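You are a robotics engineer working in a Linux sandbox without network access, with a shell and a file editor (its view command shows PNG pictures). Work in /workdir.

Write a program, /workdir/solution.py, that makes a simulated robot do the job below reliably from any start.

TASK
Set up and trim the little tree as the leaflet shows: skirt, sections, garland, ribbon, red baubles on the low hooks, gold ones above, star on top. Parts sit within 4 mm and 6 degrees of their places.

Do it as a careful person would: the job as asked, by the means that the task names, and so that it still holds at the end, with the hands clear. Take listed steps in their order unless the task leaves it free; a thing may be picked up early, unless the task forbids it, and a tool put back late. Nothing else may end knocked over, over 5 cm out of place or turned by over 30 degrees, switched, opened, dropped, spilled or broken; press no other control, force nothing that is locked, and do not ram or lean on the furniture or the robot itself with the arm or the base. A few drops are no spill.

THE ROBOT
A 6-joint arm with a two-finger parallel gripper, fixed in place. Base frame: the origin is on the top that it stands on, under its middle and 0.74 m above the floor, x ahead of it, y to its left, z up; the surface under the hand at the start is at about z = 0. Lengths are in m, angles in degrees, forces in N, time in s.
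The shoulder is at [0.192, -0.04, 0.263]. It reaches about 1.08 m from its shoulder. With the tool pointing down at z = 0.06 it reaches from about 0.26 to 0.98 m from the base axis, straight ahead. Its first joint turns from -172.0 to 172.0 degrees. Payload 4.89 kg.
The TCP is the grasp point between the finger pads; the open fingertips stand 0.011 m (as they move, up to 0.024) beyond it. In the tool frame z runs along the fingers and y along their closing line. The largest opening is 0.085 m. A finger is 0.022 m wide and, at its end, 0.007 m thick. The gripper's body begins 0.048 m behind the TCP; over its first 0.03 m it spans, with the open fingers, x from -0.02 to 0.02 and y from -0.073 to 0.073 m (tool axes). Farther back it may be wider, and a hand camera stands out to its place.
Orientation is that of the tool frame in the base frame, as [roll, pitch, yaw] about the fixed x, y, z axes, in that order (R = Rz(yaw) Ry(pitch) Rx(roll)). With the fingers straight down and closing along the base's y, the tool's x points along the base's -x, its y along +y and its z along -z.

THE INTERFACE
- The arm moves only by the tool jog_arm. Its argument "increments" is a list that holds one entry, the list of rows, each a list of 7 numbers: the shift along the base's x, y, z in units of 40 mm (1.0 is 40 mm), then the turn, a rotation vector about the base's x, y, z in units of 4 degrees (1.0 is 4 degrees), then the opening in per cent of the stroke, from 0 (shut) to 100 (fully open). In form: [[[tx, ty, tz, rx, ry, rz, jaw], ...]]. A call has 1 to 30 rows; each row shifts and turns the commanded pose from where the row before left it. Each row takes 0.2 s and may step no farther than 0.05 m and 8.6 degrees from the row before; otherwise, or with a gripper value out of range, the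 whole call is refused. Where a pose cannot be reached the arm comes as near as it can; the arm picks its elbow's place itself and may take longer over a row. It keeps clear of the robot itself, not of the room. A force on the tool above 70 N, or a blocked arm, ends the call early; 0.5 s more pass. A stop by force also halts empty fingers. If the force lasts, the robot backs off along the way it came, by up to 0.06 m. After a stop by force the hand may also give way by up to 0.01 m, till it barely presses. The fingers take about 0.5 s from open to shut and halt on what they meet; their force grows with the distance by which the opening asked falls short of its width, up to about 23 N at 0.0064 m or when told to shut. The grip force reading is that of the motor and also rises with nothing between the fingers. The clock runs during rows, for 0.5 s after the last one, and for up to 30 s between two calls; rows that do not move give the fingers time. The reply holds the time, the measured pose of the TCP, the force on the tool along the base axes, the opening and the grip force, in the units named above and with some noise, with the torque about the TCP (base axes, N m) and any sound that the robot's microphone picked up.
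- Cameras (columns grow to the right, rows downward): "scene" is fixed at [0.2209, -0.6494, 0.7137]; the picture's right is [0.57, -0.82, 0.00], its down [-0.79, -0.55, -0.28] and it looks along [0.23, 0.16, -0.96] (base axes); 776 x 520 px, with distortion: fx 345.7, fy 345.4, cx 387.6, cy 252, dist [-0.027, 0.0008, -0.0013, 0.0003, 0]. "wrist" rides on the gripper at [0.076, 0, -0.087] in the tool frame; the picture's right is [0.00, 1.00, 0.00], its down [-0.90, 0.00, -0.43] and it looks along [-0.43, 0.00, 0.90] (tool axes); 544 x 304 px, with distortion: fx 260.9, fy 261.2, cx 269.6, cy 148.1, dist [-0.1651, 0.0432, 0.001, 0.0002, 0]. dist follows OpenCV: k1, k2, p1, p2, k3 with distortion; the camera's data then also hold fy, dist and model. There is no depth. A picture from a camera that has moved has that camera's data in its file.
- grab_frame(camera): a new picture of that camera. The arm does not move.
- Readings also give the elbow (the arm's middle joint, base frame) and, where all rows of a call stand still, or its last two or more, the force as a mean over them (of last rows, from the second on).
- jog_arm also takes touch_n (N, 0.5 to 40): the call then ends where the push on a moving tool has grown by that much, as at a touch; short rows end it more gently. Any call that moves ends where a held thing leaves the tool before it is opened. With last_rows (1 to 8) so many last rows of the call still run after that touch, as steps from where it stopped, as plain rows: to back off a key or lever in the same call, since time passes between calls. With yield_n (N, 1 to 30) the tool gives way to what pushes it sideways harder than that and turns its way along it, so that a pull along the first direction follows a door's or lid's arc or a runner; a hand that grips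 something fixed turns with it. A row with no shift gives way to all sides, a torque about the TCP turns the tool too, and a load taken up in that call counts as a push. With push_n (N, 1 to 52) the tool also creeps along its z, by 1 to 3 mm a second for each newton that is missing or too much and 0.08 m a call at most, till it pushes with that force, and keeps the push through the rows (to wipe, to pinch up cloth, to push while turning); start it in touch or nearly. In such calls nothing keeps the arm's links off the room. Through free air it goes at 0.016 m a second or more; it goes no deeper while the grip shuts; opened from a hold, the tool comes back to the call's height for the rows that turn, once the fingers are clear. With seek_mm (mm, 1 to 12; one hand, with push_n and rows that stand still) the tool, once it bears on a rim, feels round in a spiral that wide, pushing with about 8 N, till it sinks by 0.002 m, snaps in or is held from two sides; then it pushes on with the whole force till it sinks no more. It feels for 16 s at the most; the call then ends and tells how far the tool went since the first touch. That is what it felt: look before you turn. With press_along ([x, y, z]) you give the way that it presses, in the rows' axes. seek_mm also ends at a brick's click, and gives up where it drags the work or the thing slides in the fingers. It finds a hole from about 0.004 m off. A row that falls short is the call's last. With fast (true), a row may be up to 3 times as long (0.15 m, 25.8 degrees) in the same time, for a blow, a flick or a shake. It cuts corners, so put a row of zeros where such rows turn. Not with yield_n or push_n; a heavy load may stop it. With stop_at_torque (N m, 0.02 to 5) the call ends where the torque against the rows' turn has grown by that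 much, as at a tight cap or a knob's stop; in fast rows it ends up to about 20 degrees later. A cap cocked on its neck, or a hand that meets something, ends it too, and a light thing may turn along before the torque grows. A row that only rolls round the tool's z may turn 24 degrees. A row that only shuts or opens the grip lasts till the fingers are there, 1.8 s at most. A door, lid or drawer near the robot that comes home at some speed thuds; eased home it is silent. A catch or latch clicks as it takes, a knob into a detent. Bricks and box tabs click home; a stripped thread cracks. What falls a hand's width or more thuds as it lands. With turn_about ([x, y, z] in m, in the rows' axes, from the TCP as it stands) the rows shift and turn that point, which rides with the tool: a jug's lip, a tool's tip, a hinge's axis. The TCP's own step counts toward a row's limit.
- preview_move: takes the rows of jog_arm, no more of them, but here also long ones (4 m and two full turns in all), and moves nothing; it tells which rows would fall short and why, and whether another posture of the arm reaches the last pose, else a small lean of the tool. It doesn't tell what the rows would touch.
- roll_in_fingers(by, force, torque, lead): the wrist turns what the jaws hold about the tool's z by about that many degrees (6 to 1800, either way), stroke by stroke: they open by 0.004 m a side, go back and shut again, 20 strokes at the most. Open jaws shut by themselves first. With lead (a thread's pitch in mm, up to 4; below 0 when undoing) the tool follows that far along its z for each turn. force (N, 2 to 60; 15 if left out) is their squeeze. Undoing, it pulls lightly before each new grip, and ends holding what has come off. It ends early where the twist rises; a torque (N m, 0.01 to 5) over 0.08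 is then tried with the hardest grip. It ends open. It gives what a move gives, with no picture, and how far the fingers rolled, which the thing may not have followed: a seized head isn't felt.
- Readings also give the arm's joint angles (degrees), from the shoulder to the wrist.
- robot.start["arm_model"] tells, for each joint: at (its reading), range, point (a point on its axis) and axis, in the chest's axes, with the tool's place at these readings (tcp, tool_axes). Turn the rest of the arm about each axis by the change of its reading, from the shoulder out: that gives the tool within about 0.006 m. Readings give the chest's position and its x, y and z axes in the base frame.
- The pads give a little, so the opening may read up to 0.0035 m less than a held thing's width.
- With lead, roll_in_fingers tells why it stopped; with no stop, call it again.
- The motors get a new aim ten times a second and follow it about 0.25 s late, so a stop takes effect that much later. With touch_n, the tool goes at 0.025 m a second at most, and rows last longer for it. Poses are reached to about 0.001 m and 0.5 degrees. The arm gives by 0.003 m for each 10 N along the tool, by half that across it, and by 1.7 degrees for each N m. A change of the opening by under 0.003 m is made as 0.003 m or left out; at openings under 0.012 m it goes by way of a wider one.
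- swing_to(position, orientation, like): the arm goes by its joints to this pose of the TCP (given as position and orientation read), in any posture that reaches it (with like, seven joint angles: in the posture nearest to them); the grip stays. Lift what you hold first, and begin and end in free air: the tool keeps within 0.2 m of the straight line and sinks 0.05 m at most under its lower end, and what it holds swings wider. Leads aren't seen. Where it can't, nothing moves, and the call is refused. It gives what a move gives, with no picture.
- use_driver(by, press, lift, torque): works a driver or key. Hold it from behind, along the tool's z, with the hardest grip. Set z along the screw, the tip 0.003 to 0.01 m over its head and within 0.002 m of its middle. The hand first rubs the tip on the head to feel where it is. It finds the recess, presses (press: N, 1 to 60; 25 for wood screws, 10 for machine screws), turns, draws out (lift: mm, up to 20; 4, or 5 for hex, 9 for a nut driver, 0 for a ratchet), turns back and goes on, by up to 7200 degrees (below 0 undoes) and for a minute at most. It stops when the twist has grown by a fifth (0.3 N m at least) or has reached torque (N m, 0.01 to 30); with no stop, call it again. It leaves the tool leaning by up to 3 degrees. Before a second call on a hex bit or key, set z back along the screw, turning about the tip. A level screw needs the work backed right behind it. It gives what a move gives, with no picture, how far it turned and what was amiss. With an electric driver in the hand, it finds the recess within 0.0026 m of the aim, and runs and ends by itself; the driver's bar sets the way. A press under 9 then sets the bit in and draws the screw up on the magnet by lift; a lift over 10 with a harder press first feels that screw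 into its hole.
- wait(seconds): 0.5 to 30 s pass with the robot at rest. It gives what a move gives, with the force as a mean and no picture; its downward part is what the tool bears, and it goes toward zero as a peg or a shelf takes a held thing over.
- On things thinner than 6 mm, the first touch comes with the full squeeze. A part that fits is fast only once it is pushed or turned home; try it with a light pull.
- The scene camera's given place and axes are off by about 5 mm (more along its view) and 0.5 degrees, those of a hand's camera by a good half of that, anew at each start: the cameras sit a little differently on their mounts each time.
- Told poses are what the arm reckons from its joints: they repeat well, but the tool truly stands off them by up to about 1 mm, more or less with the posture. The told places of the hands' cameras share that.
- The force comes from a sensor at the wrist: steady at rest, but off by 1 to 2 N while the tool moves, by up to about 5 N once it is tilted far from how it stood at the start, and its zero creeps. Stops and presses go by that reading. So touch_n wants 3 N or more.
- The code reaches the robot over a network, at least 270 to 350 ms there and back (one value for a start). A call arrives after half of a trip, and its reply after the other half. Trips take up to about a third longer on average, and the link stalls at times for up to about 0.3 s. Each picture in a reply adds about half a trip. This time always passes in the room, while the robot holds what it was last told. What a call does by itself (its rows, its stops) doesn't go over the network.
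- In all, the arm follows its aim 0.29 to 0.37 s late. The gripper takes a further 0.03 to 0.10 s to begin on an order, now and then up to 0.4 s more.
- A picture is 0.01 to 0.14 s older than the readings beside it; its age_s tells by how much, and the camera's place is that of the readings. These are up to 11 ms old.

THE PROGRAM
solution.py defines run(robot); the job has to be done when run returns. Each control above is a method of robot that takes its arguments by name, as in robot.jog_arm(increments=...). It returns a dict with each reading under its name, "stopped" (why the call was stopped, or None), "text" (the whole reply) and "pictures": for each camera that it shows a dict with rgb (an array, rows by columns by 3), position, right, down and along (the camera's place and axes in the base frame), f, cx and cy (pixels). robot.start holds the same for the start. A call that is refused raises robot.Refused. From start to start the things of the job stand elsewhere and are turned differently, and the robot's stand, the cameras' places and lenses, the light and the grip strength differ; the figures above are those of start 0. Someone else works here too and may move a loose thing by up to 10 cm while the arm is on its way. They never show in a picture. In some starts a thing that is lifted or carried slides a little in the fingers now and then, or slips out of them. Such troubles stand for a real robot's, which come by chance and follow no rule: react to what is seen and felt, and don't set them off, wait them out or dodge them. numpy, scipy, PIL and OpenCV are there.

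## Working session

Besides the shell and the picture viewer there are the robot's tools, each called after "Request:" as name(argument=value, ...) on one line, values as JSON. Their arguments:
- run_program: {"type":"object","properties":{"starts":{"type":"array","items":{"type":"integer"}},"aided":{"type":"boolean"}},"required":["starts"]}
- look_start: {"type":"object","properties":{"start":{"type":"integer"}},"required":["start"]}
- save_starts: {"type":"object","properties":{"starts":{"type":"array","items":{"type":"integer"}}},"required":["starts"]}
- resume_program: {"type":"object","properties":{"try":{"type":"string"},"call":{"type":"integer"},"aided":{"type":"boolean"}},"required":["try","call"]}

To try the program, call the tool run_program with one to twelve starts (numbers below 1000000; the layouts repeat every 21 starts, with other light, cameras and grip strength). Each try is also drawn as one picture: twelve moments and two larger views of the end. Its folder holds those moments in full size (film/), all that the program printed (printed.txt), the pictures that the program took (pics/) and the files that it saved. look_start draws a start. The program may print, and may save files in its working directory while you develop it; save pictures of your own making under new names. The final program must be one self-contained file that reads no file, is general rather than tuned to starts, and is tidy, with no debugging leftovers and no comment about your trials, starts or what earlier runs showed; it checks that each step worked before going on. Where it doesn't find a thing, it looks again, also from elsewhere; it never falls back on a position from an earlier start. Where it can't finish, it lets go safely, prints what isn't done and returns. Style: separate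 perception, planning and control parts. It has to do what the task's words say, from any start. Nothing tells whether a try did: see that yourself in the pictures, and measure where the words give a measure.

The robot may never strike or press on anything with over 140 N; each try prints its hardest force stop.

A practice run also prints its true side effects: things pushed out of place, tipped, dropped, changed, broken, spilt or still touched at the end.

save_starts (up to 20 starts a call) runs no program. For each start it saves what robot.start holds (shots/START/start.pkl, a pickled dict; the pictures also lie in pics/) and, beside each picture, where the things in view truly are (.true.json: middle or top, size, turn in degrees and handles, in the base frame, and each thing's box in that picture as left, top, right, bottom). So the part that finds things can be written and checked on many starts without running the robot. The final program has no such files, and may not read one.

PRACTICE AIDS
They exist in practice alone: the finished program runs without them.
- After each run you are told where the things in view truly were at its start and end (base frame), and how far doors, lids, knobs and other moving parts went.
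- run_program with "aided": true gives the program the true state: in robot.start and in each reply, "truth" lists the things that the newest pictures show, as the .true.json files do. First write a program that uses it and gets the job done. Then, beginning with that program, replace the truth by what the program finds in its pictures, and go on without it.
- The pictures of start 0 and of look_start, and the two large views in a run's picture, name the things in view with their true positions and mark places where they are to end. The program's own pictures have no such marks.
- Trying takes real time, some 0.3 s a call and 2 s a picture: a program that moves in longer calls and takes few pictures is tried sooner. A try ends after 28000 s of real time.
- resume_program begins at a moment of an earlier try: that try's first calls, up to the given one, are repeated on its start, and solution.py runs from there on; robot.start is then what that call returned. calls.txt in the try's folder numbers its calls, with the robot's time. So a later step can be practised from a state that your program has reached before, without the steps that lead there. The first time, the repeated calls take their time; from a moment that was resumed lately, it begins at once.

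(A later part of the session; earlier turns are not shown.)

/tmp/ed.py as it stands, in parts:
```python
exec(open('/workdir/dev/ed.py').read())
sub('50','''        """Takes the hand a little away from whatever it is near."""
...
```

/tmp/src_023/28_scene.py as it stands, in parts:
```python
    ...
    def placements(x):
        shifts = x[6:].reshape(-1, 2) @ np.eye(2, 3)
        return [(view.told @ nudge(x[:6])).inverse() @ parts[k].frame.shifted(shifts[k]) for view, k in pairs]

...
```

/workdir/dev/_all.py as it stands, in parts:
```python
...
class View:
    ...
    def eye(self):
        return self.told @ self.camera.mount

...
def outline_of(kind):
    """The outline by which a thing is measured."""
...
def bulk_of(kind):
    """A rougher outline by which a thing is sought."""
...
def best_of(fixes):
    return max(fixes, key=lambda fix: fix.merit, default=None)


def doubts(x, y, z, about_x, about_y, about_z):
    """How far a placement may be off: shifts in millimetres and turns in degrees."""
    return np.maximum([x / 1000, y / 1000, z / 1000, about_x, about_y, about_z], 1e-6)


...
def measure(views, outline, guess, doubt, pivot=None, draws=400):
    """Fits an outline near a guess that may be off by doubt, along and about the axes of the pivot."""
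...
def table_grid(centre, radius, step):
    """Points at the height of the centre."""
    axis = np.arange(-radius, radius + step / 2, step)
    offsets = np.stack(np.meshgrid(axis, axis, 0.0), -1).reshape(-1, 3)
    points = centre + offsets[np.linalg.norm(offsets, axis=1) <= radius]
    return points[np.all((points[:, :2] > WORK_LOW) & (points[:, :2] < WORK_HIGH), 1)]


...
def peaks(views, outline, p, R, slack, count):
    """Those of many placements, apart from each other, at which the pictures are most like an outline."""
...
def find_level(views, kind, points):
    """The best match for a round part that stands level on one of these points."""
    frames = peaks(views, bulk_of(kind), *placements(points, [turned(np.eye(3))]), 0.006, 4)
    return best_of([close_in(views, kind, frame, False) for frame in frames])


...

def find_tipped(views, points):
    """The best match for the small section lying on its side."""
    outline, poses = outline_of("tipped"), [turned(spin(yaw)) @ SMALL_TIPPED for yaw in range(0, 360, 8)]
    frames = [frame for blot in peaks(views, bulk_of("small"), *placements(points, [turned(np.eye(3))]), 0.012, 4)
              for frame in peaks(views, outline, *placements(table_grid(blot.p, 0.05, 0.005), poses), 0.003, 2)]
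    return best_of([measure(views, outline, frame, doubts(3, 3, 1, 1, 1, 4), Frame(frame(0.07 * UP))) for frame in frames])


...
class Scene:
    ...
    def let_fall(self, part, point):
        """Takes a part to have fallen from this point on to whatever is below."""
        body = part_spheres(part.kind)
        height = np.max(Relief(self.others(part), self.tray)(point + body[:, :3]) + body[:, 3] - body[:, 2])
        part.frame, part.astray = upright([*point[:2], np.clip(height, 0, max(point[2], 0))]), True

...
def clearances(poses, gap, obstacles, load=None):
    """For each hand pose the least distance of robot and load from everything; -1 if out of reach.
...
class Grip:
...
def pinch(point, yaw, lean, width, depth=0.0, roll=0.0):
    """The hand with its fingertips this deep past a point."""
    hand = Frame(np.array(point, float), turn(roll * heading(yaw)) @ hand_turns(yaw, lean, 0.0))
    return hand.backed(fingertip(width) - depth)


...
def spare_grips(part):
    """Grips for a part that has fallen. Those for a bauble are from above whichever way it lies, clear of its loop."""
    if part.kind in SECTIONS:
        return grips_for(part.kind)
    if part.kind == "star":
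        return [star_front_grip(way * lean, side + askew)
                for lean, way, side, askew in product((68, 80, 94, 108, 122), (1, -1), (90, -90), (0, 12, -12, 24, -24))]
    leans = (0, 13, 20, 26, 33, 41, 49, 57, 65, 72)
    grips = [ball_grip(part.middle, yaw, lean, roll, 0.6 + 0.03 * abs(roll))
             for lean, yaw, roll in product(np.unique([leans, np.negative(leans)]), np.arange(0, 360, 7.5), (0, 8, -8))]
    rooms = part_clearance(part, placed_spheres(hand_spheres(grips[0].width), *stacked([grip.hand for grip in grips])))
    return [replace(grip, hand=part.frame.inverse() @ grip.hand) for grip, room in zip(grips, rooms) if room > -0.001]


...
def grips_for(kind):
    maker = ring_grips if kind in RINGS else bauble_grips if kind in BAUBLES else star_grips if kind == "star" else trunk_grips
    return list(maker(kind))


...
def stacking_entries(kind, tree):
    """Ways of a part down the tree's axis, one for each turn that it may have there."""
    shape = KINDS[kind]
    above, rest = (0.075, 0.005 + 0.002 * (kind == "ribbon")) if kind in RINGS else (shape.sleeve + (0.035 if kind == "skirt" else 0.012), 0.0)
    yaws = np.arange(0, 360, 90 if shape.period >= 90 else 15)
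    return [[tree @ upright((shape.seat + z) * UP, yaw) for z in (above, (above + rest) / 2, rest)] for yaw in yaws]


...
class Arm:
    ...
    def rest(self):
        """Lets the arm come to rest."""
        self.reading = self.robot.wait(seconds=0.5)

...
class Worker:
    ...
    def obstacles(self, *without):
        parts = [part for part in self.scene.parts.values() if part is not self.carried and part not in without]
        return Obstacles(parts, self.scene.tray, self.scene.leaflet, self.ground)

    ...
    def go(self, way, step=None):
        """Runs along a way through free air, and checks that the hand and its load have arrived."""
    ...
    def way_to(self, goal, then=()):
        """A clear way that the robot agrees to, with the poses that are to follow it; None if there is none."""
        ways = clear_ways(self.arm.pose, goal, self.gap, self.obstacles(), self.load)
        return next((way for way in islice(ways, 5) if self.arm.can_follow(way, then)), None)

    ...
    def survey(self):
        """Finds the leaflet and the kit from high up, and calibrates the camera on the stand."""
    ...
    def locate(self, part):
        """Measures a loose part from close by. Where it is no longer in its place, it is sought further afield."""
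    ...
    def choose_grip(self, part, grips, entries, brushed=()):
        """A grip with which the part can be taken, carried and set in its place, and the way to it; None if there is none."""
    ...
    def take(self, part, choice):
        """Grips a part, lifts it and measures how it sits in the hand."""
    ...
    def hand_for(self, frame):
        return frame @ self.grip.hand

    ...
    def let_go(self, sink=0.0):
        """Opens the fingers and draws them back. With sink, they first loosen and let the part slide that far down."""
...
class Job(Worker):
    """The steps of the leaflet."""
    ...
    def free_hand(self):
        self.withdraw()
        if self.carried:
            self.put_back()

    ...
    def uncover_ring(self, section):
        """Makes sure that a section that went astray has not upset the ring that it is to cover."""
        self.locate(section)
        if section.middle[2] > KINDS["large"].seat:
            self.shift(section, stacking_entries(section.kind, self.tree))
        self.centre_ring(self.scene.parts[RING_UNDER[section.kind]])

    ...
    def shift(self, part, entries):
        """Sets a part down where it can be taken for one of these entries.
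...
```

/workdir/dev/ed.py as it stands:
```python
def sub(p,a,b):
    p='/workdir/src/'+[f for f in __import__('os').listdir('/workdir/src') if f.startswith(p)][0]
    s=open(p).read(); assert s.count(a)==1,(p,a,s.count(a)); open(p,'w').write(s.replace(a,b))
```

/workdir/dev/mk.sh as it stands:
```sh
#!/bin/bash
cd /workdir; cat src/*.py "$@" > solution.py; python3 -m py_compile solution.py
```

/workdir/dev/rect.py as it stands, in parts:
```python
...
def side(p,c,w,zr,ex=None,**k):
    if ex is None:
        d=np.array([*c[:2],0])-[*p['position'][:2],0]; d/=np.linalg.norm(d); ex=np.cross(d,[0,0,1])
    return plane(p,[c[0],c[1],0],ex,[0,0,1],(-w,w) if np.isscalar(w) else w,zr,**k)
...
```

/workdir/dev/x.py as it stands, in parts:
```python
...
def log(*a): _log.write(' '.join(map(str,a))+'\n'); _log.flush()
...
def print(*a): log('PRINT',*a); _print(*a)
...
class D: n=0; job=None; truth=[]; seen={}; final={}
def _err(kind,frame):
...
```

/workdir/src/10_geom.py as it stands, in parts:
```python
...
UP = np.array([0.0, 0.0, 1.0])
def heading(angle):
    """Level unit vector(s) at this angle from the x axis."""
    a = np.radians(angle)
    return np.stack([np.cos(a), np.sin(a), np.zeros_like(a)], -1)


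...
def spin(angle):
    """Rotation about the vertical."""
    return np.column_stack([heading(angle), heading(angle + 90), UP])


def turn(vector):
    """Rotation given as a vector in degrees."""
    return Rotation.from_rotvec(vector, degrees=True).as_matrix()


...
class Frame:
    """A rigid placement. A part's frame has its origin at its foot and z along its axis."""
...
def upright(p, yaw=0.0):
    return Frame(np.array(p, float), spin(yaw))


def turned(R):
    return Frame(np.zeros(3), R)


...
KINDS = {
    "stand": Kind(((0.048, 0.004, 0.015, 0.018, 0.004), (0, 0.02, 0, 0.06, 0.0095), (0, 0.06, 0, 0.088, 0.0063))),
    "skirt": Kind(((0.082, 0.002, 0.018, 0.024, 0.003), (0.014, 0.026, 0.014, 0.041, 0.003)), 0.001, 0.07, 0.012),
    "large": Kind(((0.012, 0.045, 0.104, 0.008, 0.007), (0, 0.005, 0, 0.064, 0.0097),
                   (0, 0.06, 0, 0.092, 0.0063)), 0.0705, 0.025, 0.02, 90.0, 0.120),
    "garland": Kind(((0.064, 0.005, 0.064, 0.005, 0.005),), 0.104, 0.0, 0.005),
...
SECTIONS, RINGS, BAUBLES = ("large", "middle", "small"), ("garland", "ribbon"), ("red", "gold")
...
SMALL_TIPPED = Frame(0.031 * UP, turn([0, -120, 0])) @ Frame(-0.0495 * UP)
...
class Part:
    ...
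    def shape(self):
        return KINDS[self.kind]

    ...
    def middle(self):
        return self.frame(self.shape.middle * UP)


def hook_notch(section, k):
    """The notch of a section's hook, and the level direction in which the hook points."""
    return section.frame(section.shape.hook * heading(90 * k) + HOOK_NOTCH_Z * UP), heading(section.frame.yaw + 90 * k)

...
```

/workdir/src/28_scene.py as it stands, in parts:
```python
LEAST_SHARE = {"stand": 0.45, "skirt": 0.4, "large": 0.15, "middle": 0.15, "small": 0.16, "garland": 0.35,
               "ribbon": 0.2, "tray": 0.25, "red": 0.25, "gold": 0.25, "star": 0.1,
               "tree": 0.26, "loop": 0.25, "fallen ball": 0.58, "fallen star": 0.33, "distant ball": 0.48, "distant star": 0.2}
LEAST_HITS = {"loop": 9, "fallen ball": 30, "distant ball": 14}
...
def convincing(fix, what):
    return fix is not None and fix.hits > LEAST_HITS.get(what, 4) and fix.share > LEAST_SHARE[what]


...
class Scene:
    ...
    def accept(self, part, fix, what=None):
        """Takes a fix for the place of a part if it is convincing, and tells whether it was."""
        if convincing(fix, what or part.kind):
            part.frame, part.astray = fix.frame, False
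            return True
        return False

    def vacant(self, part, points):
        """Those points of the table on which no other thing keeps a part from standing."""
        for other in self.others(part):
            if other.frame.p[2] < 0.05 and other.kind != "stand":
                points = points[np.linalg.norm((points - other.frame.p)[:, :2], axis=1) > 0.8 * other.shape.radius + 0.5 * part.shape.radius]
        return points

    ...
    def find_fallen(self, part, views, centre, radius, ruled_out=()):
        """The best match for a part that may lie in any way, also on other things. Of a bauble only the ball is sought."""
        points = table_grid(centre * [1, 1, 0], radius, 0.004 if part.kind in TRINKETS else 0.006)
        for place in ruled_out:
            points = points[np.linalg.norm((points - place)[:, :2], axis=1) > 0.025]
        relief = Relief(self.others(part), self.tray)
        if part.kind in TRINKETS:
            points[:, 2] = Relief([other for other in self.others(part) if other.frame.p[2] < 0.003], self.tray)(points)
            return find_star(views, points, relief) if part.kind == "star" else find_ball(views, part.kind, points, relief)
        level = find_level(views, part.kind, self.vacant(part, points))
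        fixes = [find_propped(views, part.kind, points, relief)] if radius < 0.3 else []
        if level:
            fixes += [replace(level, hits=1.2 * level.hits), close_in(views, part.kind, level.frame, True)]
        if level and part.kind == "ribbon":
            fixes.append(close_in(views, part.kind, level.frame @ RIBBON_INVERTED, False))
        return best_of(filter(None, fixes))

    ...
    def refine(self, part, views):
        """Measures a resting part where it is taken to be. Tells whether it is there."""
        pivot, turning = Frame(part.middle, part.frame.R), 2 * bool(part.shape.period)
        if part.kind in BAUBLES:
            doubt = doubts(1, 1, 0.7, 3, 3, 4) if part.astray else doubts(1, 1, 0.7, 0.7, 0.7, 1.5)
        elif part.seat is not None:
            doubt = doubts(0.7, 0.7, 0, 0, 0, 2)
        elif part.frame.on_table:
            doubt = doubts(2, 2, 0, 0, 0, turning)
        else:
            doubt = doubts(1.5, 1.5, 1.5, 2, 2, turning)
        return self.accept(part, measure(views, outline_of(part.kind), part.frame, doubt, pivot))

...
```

```bash
cd /workdir && cat > /tmp/e.py <<'EOF'
exec(open('/workdir/dev/ed.py').read())
sub('28','''"tree": 0.26, "loop": 0.25, "fallen ball": 0.58,''','''"tree": 0.26, "tipped": 0.3,
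               "loop": 0.25, "fallen ball": 0.58,''')
sub('28','''"star": 0.1,
               "tree"''','''"star": 0.1, "tree"''')
sub('28','''        level = find_level(views, part.kind, self.vacant(part, points))
''','''        if part.kind == "small" and convincing(tipped := find_tipped(views, self.vacant(part, points)), "tipped"):
            return tipped
        level = find_level(views, part.kind, self.vacant(part, points))
''')
sub('28','''        pivot, turning = Frame(part.middle, part.frame.R), 2 * bool(part.shape.period)
''','''        if part.tipped:
            return self.accept(part, measure_tipped(views, part.frame))
        pivot, turning = Frame(part.middle, part.frame.R), 2 * bool(part.shape.period)
''')
sub('24','''def find_tipped(views, points):
    """The best match for the small section lying on its side."""
    outline, poses = outline_of("tipped"), [turned(spin(yaw)) @ SMALL_TIPPED for yaw in range(0, 360, 8)]
    frames = [frame for blot in peaks(views, bulk_of("small"), *placements(points, [turned(np.eye(3))]), 0.012, 4)
              for frame in peaks(views, outline, *placements(table_grid(blot.p, 0.05, 0.005), poses), 0.003, 2)]
    return best_of([measure(views, outline, frame, doubts(3, 3, 1, 1, 1, 4), Frame(frame(0.07 * UP))) for frame in frames])
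''','''def measure_tipped(views, frame):
    return measure(views, outline_of("tipped"), frame, doubts(3, 3, 1, 1, 1, 4), Frame(frame(0.07 * UP)))


def find_tipped(views, points):
    """The best match for the small section lying on its side."""
    poses = [turned(spin(yaw)) @ SMALL_TIPPED for yaw in range(0, 360, 8)]
    blots = peaks(views, bulk_of("small"), *placements(points, [turned(np.eye(3))]), 0.012, 4)
    return best_of([measure_tipped(views, frame) for blot in blots
                    for frame in peaks(views, outline_of("tipped"), *placements(table_grid(blot.p, 0.05, 0.005), poses), 0.003, 2)])
''')
sub('10','''        return self.frame(self.shape.middle * UP)
''','''        return self.frame(self.shape.middle * UP)

    @property
    def tipped(self):
        return self.kind in SECTIONS and self.frame.tilt > 60
''')
sub('35','''    if part.kind in SECTIONS:
        return grips_for(part.kind)
''','''    if part.tipped:
        return [Grip(pinch(0.083 * UP, yaw, lean, 0.010, 0.006), 0.010, 0.026, 0.028, 0.0)
                for lean, yaw in product((50, -50, 60, -60, 70, -70, 80, -80), np.arange(0.0, 360, 10))]
    if part.kind in SECTIONS:
        return grips_for(part.kind)
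''')
sub('55','''        if section.middle[2] > KINDS["large"].seat:
''','''        if section.tipped or section.middle[2] > KINDS["large"].seat:
''')
EOF
python3 /tmp/e.py; grep -n -A3 '^LEAST_SHARE' src/28_scene.py; cat dev/off.py; grep -n -E "NOTE|PRINT|==" runs/046_start112/log.txt | tail -22; grep -c . runs/046_start112/calls.txt; grep -n -E "NOTE|PRINT" runs/044_start105/log.txt | tail
```

```text
3:LEAST_SHARE = {"stand": 0.45, "skirt": 0.4, "large": 0.15, "middle": 0.15, "small": 0.16, "garland": 0.35,
4-               "ribbon": 0.2, "tray": 0.25, "red": 0.25, "gold": 0.25, "star": 0.1, "tree": 0.26, "tipped": 0.3,
5-               "loop": 0.25, "fallen ball": 0.58, "fallen star": 0.33, "distant ball": 0.48, "distant star": 0.2}
6-LEAST_HITS = {"loop": 9, "fallen ball": 30, "distant ball": 14}
exec(open('/workdir/dev/pl.py').read())
import re
class FakeArm:
    def __init__(s,hand,gap): s.pose=s.aim=hand; s.gap=s.opening=gap
    def can_follow(s,*a): return True
def job_at(run,n=-1):
    fs=sorted(glob.glob(f'/workdir/runs/{run}/p*.pkl')); n=n if n>0 else len(fs)+1+n
    P,tray,hand,held,d=state(run,n)
    j=Job.__new__(Job); j.scene=Scene(); j.camera=Camera(Frame(*d['mount']),d['white']); j.ground=0; j.carried=None; j.spent=set(); j.tried=Counter(); j.arm=FakeArm(hand,d['gap'])
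    l=[x for x in open(f'/workdir/runs/{run}/log.txt') if x.startswith('leaflet (')][0]; v=[float(x) for x in re.findall(r'-?\d+\.\d*',l)]; j.scene.leaflet=upright(v[:3],v[3]); j.scene.tray=tray
    for k,p in P.items():
        q=j.scene.parts[k]; q.frame,q.fitted=p.frame,p.fitted
        if q.seat is not None and np.linalg.norm((tray@q.seat).p-q.frame.p)>0.004: q.seat=None
        if q.kind in BAUBLES and q.fitted: q.hook=int(np.argmin([np.linalg.norm(hung_frame(P[TIER[q.kind]],h).p-q.frame.p) for h in range(4)]))
    P0=state(run,10)[0]; j.scene.places=[P0[k].frame.p for k in ('skirt',)+SECTIONS+RINGS if P[k].fitted]
    j.held=held; j.d=d
    return j
166:NOTE drop middle section 4 [ 0.4383 -0.2399  0.1431] tree [ 0.3604 -0.4936]
168:NOTE slip at [ 0.4386 -0.2598  0.2808] from [ 0.4291 -0.2847  0.    ]
169:PRINT Trouble: the middle section slipped out of the fingers.
174:== middle t 564.1 cpu 106
198:== ribbon t 653.5 cpu 118
209:NOTE drop ribbon 6 [ 0.3232 -0.0229  0.1586] tree [ 0.3604 -0.4936]
211:NOTE slip at [ 0.3395 -0.0613  0.2418] from [ 0.3021 -0.0138 -0.    ]
212:PRINT Trouble: the ribbon slipped out of the fingers.
217:== ribbon t 704.5 cpu 123
229:PRINT Trouble: the ribbon is not where it was.
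234:== ribbon t 794.9 cpu 131
258:NOTE push ribbon 4.4
265:NOTE push ribbon 5.3
272:NOTE push ribbon 3.1
279:== small t 995.4 cpu 141
290:NOTE drop small section 14 [ 0.4088 -0.4268  0.2658] tree [ 0.3604 -0.4936]
292:NOTE slip at [ 0.3734 -0.477   0.3998] from [ 0.4624 -0.0448 -0.    ]
293:PRINT Trouble: the small section slipped out of the fingers.
298:== small t 1052.5 cpu 144
375:PRINT Trouble: the small section is not to be found.
380:== small t 1443.6 cpu 211
462:PRINT Trouble: the small section is not to be found.
828
222:NOTE slip at [ 0.4025 -0.4564  0.3828] from [ 0.4716 -0.0418 -0.    ]
223:PRINT Trouble: the small section slipped out of the fingers.
312:PRINT Trouble: the small section is not to be found.
409:PRINT Trouble: the small section is not to be found.
485:PRINT Trouble: the small section is not to be found.
578:PRINT Trouble: the small section is not to be found.
633:PRINT Trouble: the hand was held up on its way.
669:PRINT Trouble: the hand was held up on its way.
670:PRINT Giving up: the same step keeps failing.
676:PRINT Not in place: small section, red bauble 1, red bauble 2, red bauble 3, red bauble 4, gold bauble 1, gold bauble 2, gold bauble 3, gold bauble 4, star.
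```

```bash
cd /workdir && cat > dev/tip.py <<'EOF'

# ---- dev: tip the small section over and set it up again ----
def run(robot):
    job=Job(robot); job.survey(); sc=job.scene; part=sc.parts['small']; D.cur='small'
    rng=np.random.default_rng(int(abs(part.frame.p[0]*1e7)))
    tree=upright(sc.parts['stand'].frame.p*[1,1,0]); entries=stacking_entries('small',tree)
    sc.places=[part.frame.p]
    try:
        for rep in range(3):
            job.locate(part); log('NOTE rest tilt %.0f'%part.frame.tilt,_err('small',part.frame))
            job.take(part,job.choose_grip(part,grips_for('small'),entries))
            for _ in range(60):
                f=Frame(sc.places[0]+0.075*UP,turn(75*heading(rng.uniform(0,360)))@spin(rng.uniform(0,360)))@Frame(-0.04*UP)
                if clearances([job.hand_for(f)],0.04,job.obstacles(),job.load)[0]>0.01 and (way:=job.way_to(job.hand_for(f))): break
            job.go(way); job.let_go(); job.arm.rest(); sc.let_fall(part,sc.places[0])
            for t in range(3):
                try:
                    job.locate(part); log('NOTE found tilt %.0f'%part.frame.tilt,_err('small',part.frame))
                    if part.tipped: job.shift(part,entries)
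                    break
                except Failure as e: print('Trouble',e); job.free_hand()
        job.locate(part); log('NOTE rest tilt %.0f'%part.frame.tilt,_err('small',part.frame))
    except Failure as e: print('Fail',e)
    log('END t',job.arm.reading['t'],'cpu %.0f'%time.process_time())
EOF
dev/mk.sh dev/x.py dev/tip.py
```

```text
(no output)
```

Request:
run_program(starts=[1,2,3], aided=true)

```text
start 1: the program ran to its end; ended at 564 s after 221 calls; force stops 0; side effects: none; picture: runs/047_start1/film.png
truly, at the start (base frame, m): little tree stand middle [0.313, -0.498, 0.047], turned 68.0 degrees; mini red bauble middle [0.255, -0.326, 0.034], turned 88.0 degrees; mini red bauble middle [0.257, -0.281, 0.034], turned 88.0 degrees; large tree section middle [0.304, -0.911, 0.047], turned 99.0 degrees; mini red bauble middle [0.259, -0.235, 0.034], turned 88.0 degrees; mini red bauble middle [0.26, -0.189, 0.034], turned 88.0 degrees; small tree section middle [0.456, -0.054, 0.05], turned 88.0 degrees; mini gold bauble middle [0.209, -0.325, 0.034], turned 88.0 degrees; mini gold bauble middle [0.211, -0.279, 0.034], turned 88.0 degrees; wired bead garland middle [0.231, -0.659, 0.005], turned 91.0 degrees; mini gold bauble middle [0.213, -0.233, 0.034], turned 88.0 degrees; mini gold bauble middle [0.214, -0.187, 0.034], turned 88.0 degrees; middle tree section middle [0.43, -0.266, 0.044], turned 90.0 degrees; wired ribbon hoop middle [0.293, -0.023, 0.009], turned 82.0 degrees; star topper middle [0.239, -0.138, 0.049], turned 88.0 degrees; little tree skirt middle [0.408, -0.669, 0.022], turned 91.0 degrees
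truly, at the end (base frame, m): little tree stand middle [0.313, -0.498, 0.047], turned 68.0 degrees; mini red bauble middle [0.255, -0.326, 0.034], turned 88.0 degrees; mini red bauble middle [0.257, -0.281, 0.034], turned 88.0 degrees; large tree section middle [0.304, -0.911, 0.047], turned 99.0 degrees; mini red bauble middle [0.259, -0.235, 0.034], turned 88.0 degrees; mini red bauble middle [0.26, -0.189, 0.034], turned 88.0 degrees; small tree section middle [0.455, -0.057, 0.05], turned 84.0 degrees; mini gold bauble middle [0.209, -0.325, 0.034], turned 88.0 degrees; mini gold bauble middle [0.211, -0.279, 0.034], turned 88.0 degrees; wired bead garland middle [0.231, -0.659, 0.005], turned 91.0 degrees; mini gold bauble middle [0.213, -0.233, 0.034], turned 88.0 degrees; mini gold bauble middle [0.214, -0.187, 0.034], turned 88.0 degrees; middle tree section middle [0.43, -0.268, 0.044], turned 91.0 degrees; wired ribbon hoop middle [0.293, -0.023, 0.009], turned 82.0 degrees; star topper middle [0.239, -0.138, 0.049], turned 88.0 degrees; little tree skirt middle [0.408, -0.669, 0.022], turned 91.0 degrees

start 2: the program ran to its end; ended at 691 s after 279 calls; force stops 0; side effects: none; picture: runs/047_start2/film.png
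truly, at the start (base frame, m): little tree stand middle [0.313, -0.489, 0.047], turned 90.0 degrees; mini red bauble middle [0.213, -0.383, 0.034], turned 89.0 degrees; mini red bauble middle [0.214, -0.337, 0.034], turned 89.0 degrees; large tree section middle [0.304, -0.887, 0.047], turned 93.0 degrees; mini red bauble middle [0.215, -0.291, 0.034], turned 89.0 degrees; mini red bauble middle [0.216, -0.245, 0.034], turned 89.0 degrees; small tree section middle [0.474, -0.066, 0.05], turned 96.0 degrees; mini gold bauble middle [0.167, -0.382, 0.034], turned 89.0 degrees; mini gold bauble middle [0.168, -0.336, 0.034], turned 89.0 degrees; wired bead garland middle [0.205, -0.665, 0.005], turned 90.0 degrees; mini gold bauble middle [0.169, -0.29, 0.034], turned 89.0 degrees; mini gold bauble middle [0.17, -0.244, 0.034], turned 89.0 degrees; middle tree section middle [0.388, -0.286, 0.044], turned 82.0 degrees; wired ribbon hoop middle [0.225, -0.013, 0.009], turned 56.0 degrees; star topper middle [0.194, -0.195, 0.049], turned 89.0 degrees; little tree skirt middle [0.432, -0.662, 0.022], turned 97.0 degrees
truly, at the end (base frame, m): little tree stand middle [0.313, -0.489, 0.047], turned 90.0 degrees; mini red bauble middle [0.213, -0.383, 0.034], turned 89.0 degrees; mini red bauble middle [0.214, -0.337, 0.034], turned 89.0 degrees; large tree section middle [0.304, -0.887, 0.047], turned 93.0 degrees; mini red bauble middle [0.215, -0.291, 0.034], turned 89.0 degrees; mini red bauble middle [0.216, -0.245, 0.034], turned 89.0 degrees; small tree section middle [0.47, -0.067, 0.05], turned -29.0 degrees; mini gold bauble middle [0.167, -0.382, 0.034], turned 89.0 degrees; mini gold bauble middle [0.168, -0.336, 0.034], turned 89.0 degrees; wired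 bead garland middle [0.205, -0.665, 0.005], turned 90.0 degrees; mini gold bauble middle [0.169, -0.29, 0.034], turned 89.0 degrees; mini gold bauble middle [0.17, -0.244, 0.034], turned 89.0 degrees; middle tree section middle [0.388, -0.286, 0.044], turned 82.0 degrees; wired ribbon hoop middle [0.225, -0.013, 0.009], turned 56.0 degrees; star topper middle [0.194, -0.195, 0.049], turned 89.0 degrees; little tree skirt middle [0.432, -0.662, 0.022], turned 97.0 degrees

start 3: the program ran to its end; ended at 2131 s after 787 calls; force stops 0; side effects: mini top on the floor; picture: runs/047_start3/film.png
truly, at the start (base frame, m): little tree stand middle [0.28, -0.55, 0.047], turned 74.0 degrees; mini red bauble middle [0.259, -0.377, 0.034], turned 105.0 degrees; mini red bauble middle [0.247, -0.332, 0.034], turned 105.0 degrees; large tree section middle [0.307, -0.967, 0.047], turned 100.0 degrees; mini red bauble middle [0.235, -0.288, 0.034], turned 105.0 degrees; mini red bauble middle [0.224, -0.243, 0.034], turned 105.0 degrees; small tree section middle [0.465, -0.083, 0.05], turned 108.0 degrees; mini gold bauble middle [0.214, -0.388, 0.034], turned 105.0 degrees; mini gold bauble middle [0.203, -0.344, 0.034], turned 105.0 degrees; wired bead garland middle [0.209, -0.718, 0.005], turned 92.0 degrees; mini gold bauble middle [0.191, -0.299, 0.034], turned 105.0 degrees; mini gold bauble middle [0.179, -0.255, 0.034], turned 105.0 degrees; middle tree section middle [0.433, -0.319, 0.044], turned 91.0 degrees; wired ribbon hoop middle [0.296, -0.083, 0.009], turned 82.0 degrees; star topper middle [0.189, -0.201, 0.049], turned 105.0 degrees; little tree skirt middle [0.435, -0.725, 0.022], turned 90.0 degrees
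truly, at the end (base frame, m): little tree stand middle [0.28, -0.55, 0.047], turned 74.0 degrees; large tree section middle [0.307, -0.967, 0.047], turned 100.0 degrees; small tree section middle [0.743, -0.108, -0.709], turned 1.0 degrees; wired bead garland middle [0.209, -0.718, 0.005], turned 92.0 degrees; middle tree section middle [0.433, -0.319, 0.044], turned 92.0 degrees; wired ribbon hoop middle [0.296, -0.083, 0.009], turned 82.0 degrees; star topper middle [0.189, -0.201, 0.049], turned 105.0 degrees; little tree skirt middle [0.435, -0.725, 0.022], turned 90.0 degrees; bauble holder middle [0.213, -0.293, 0.014], turned 105.0 degrees
Trouble the small section slipped out of the fingers
Trouble the small section is not to be found
Trouble the small section is not to be found
Fail the small section is not to be found
```

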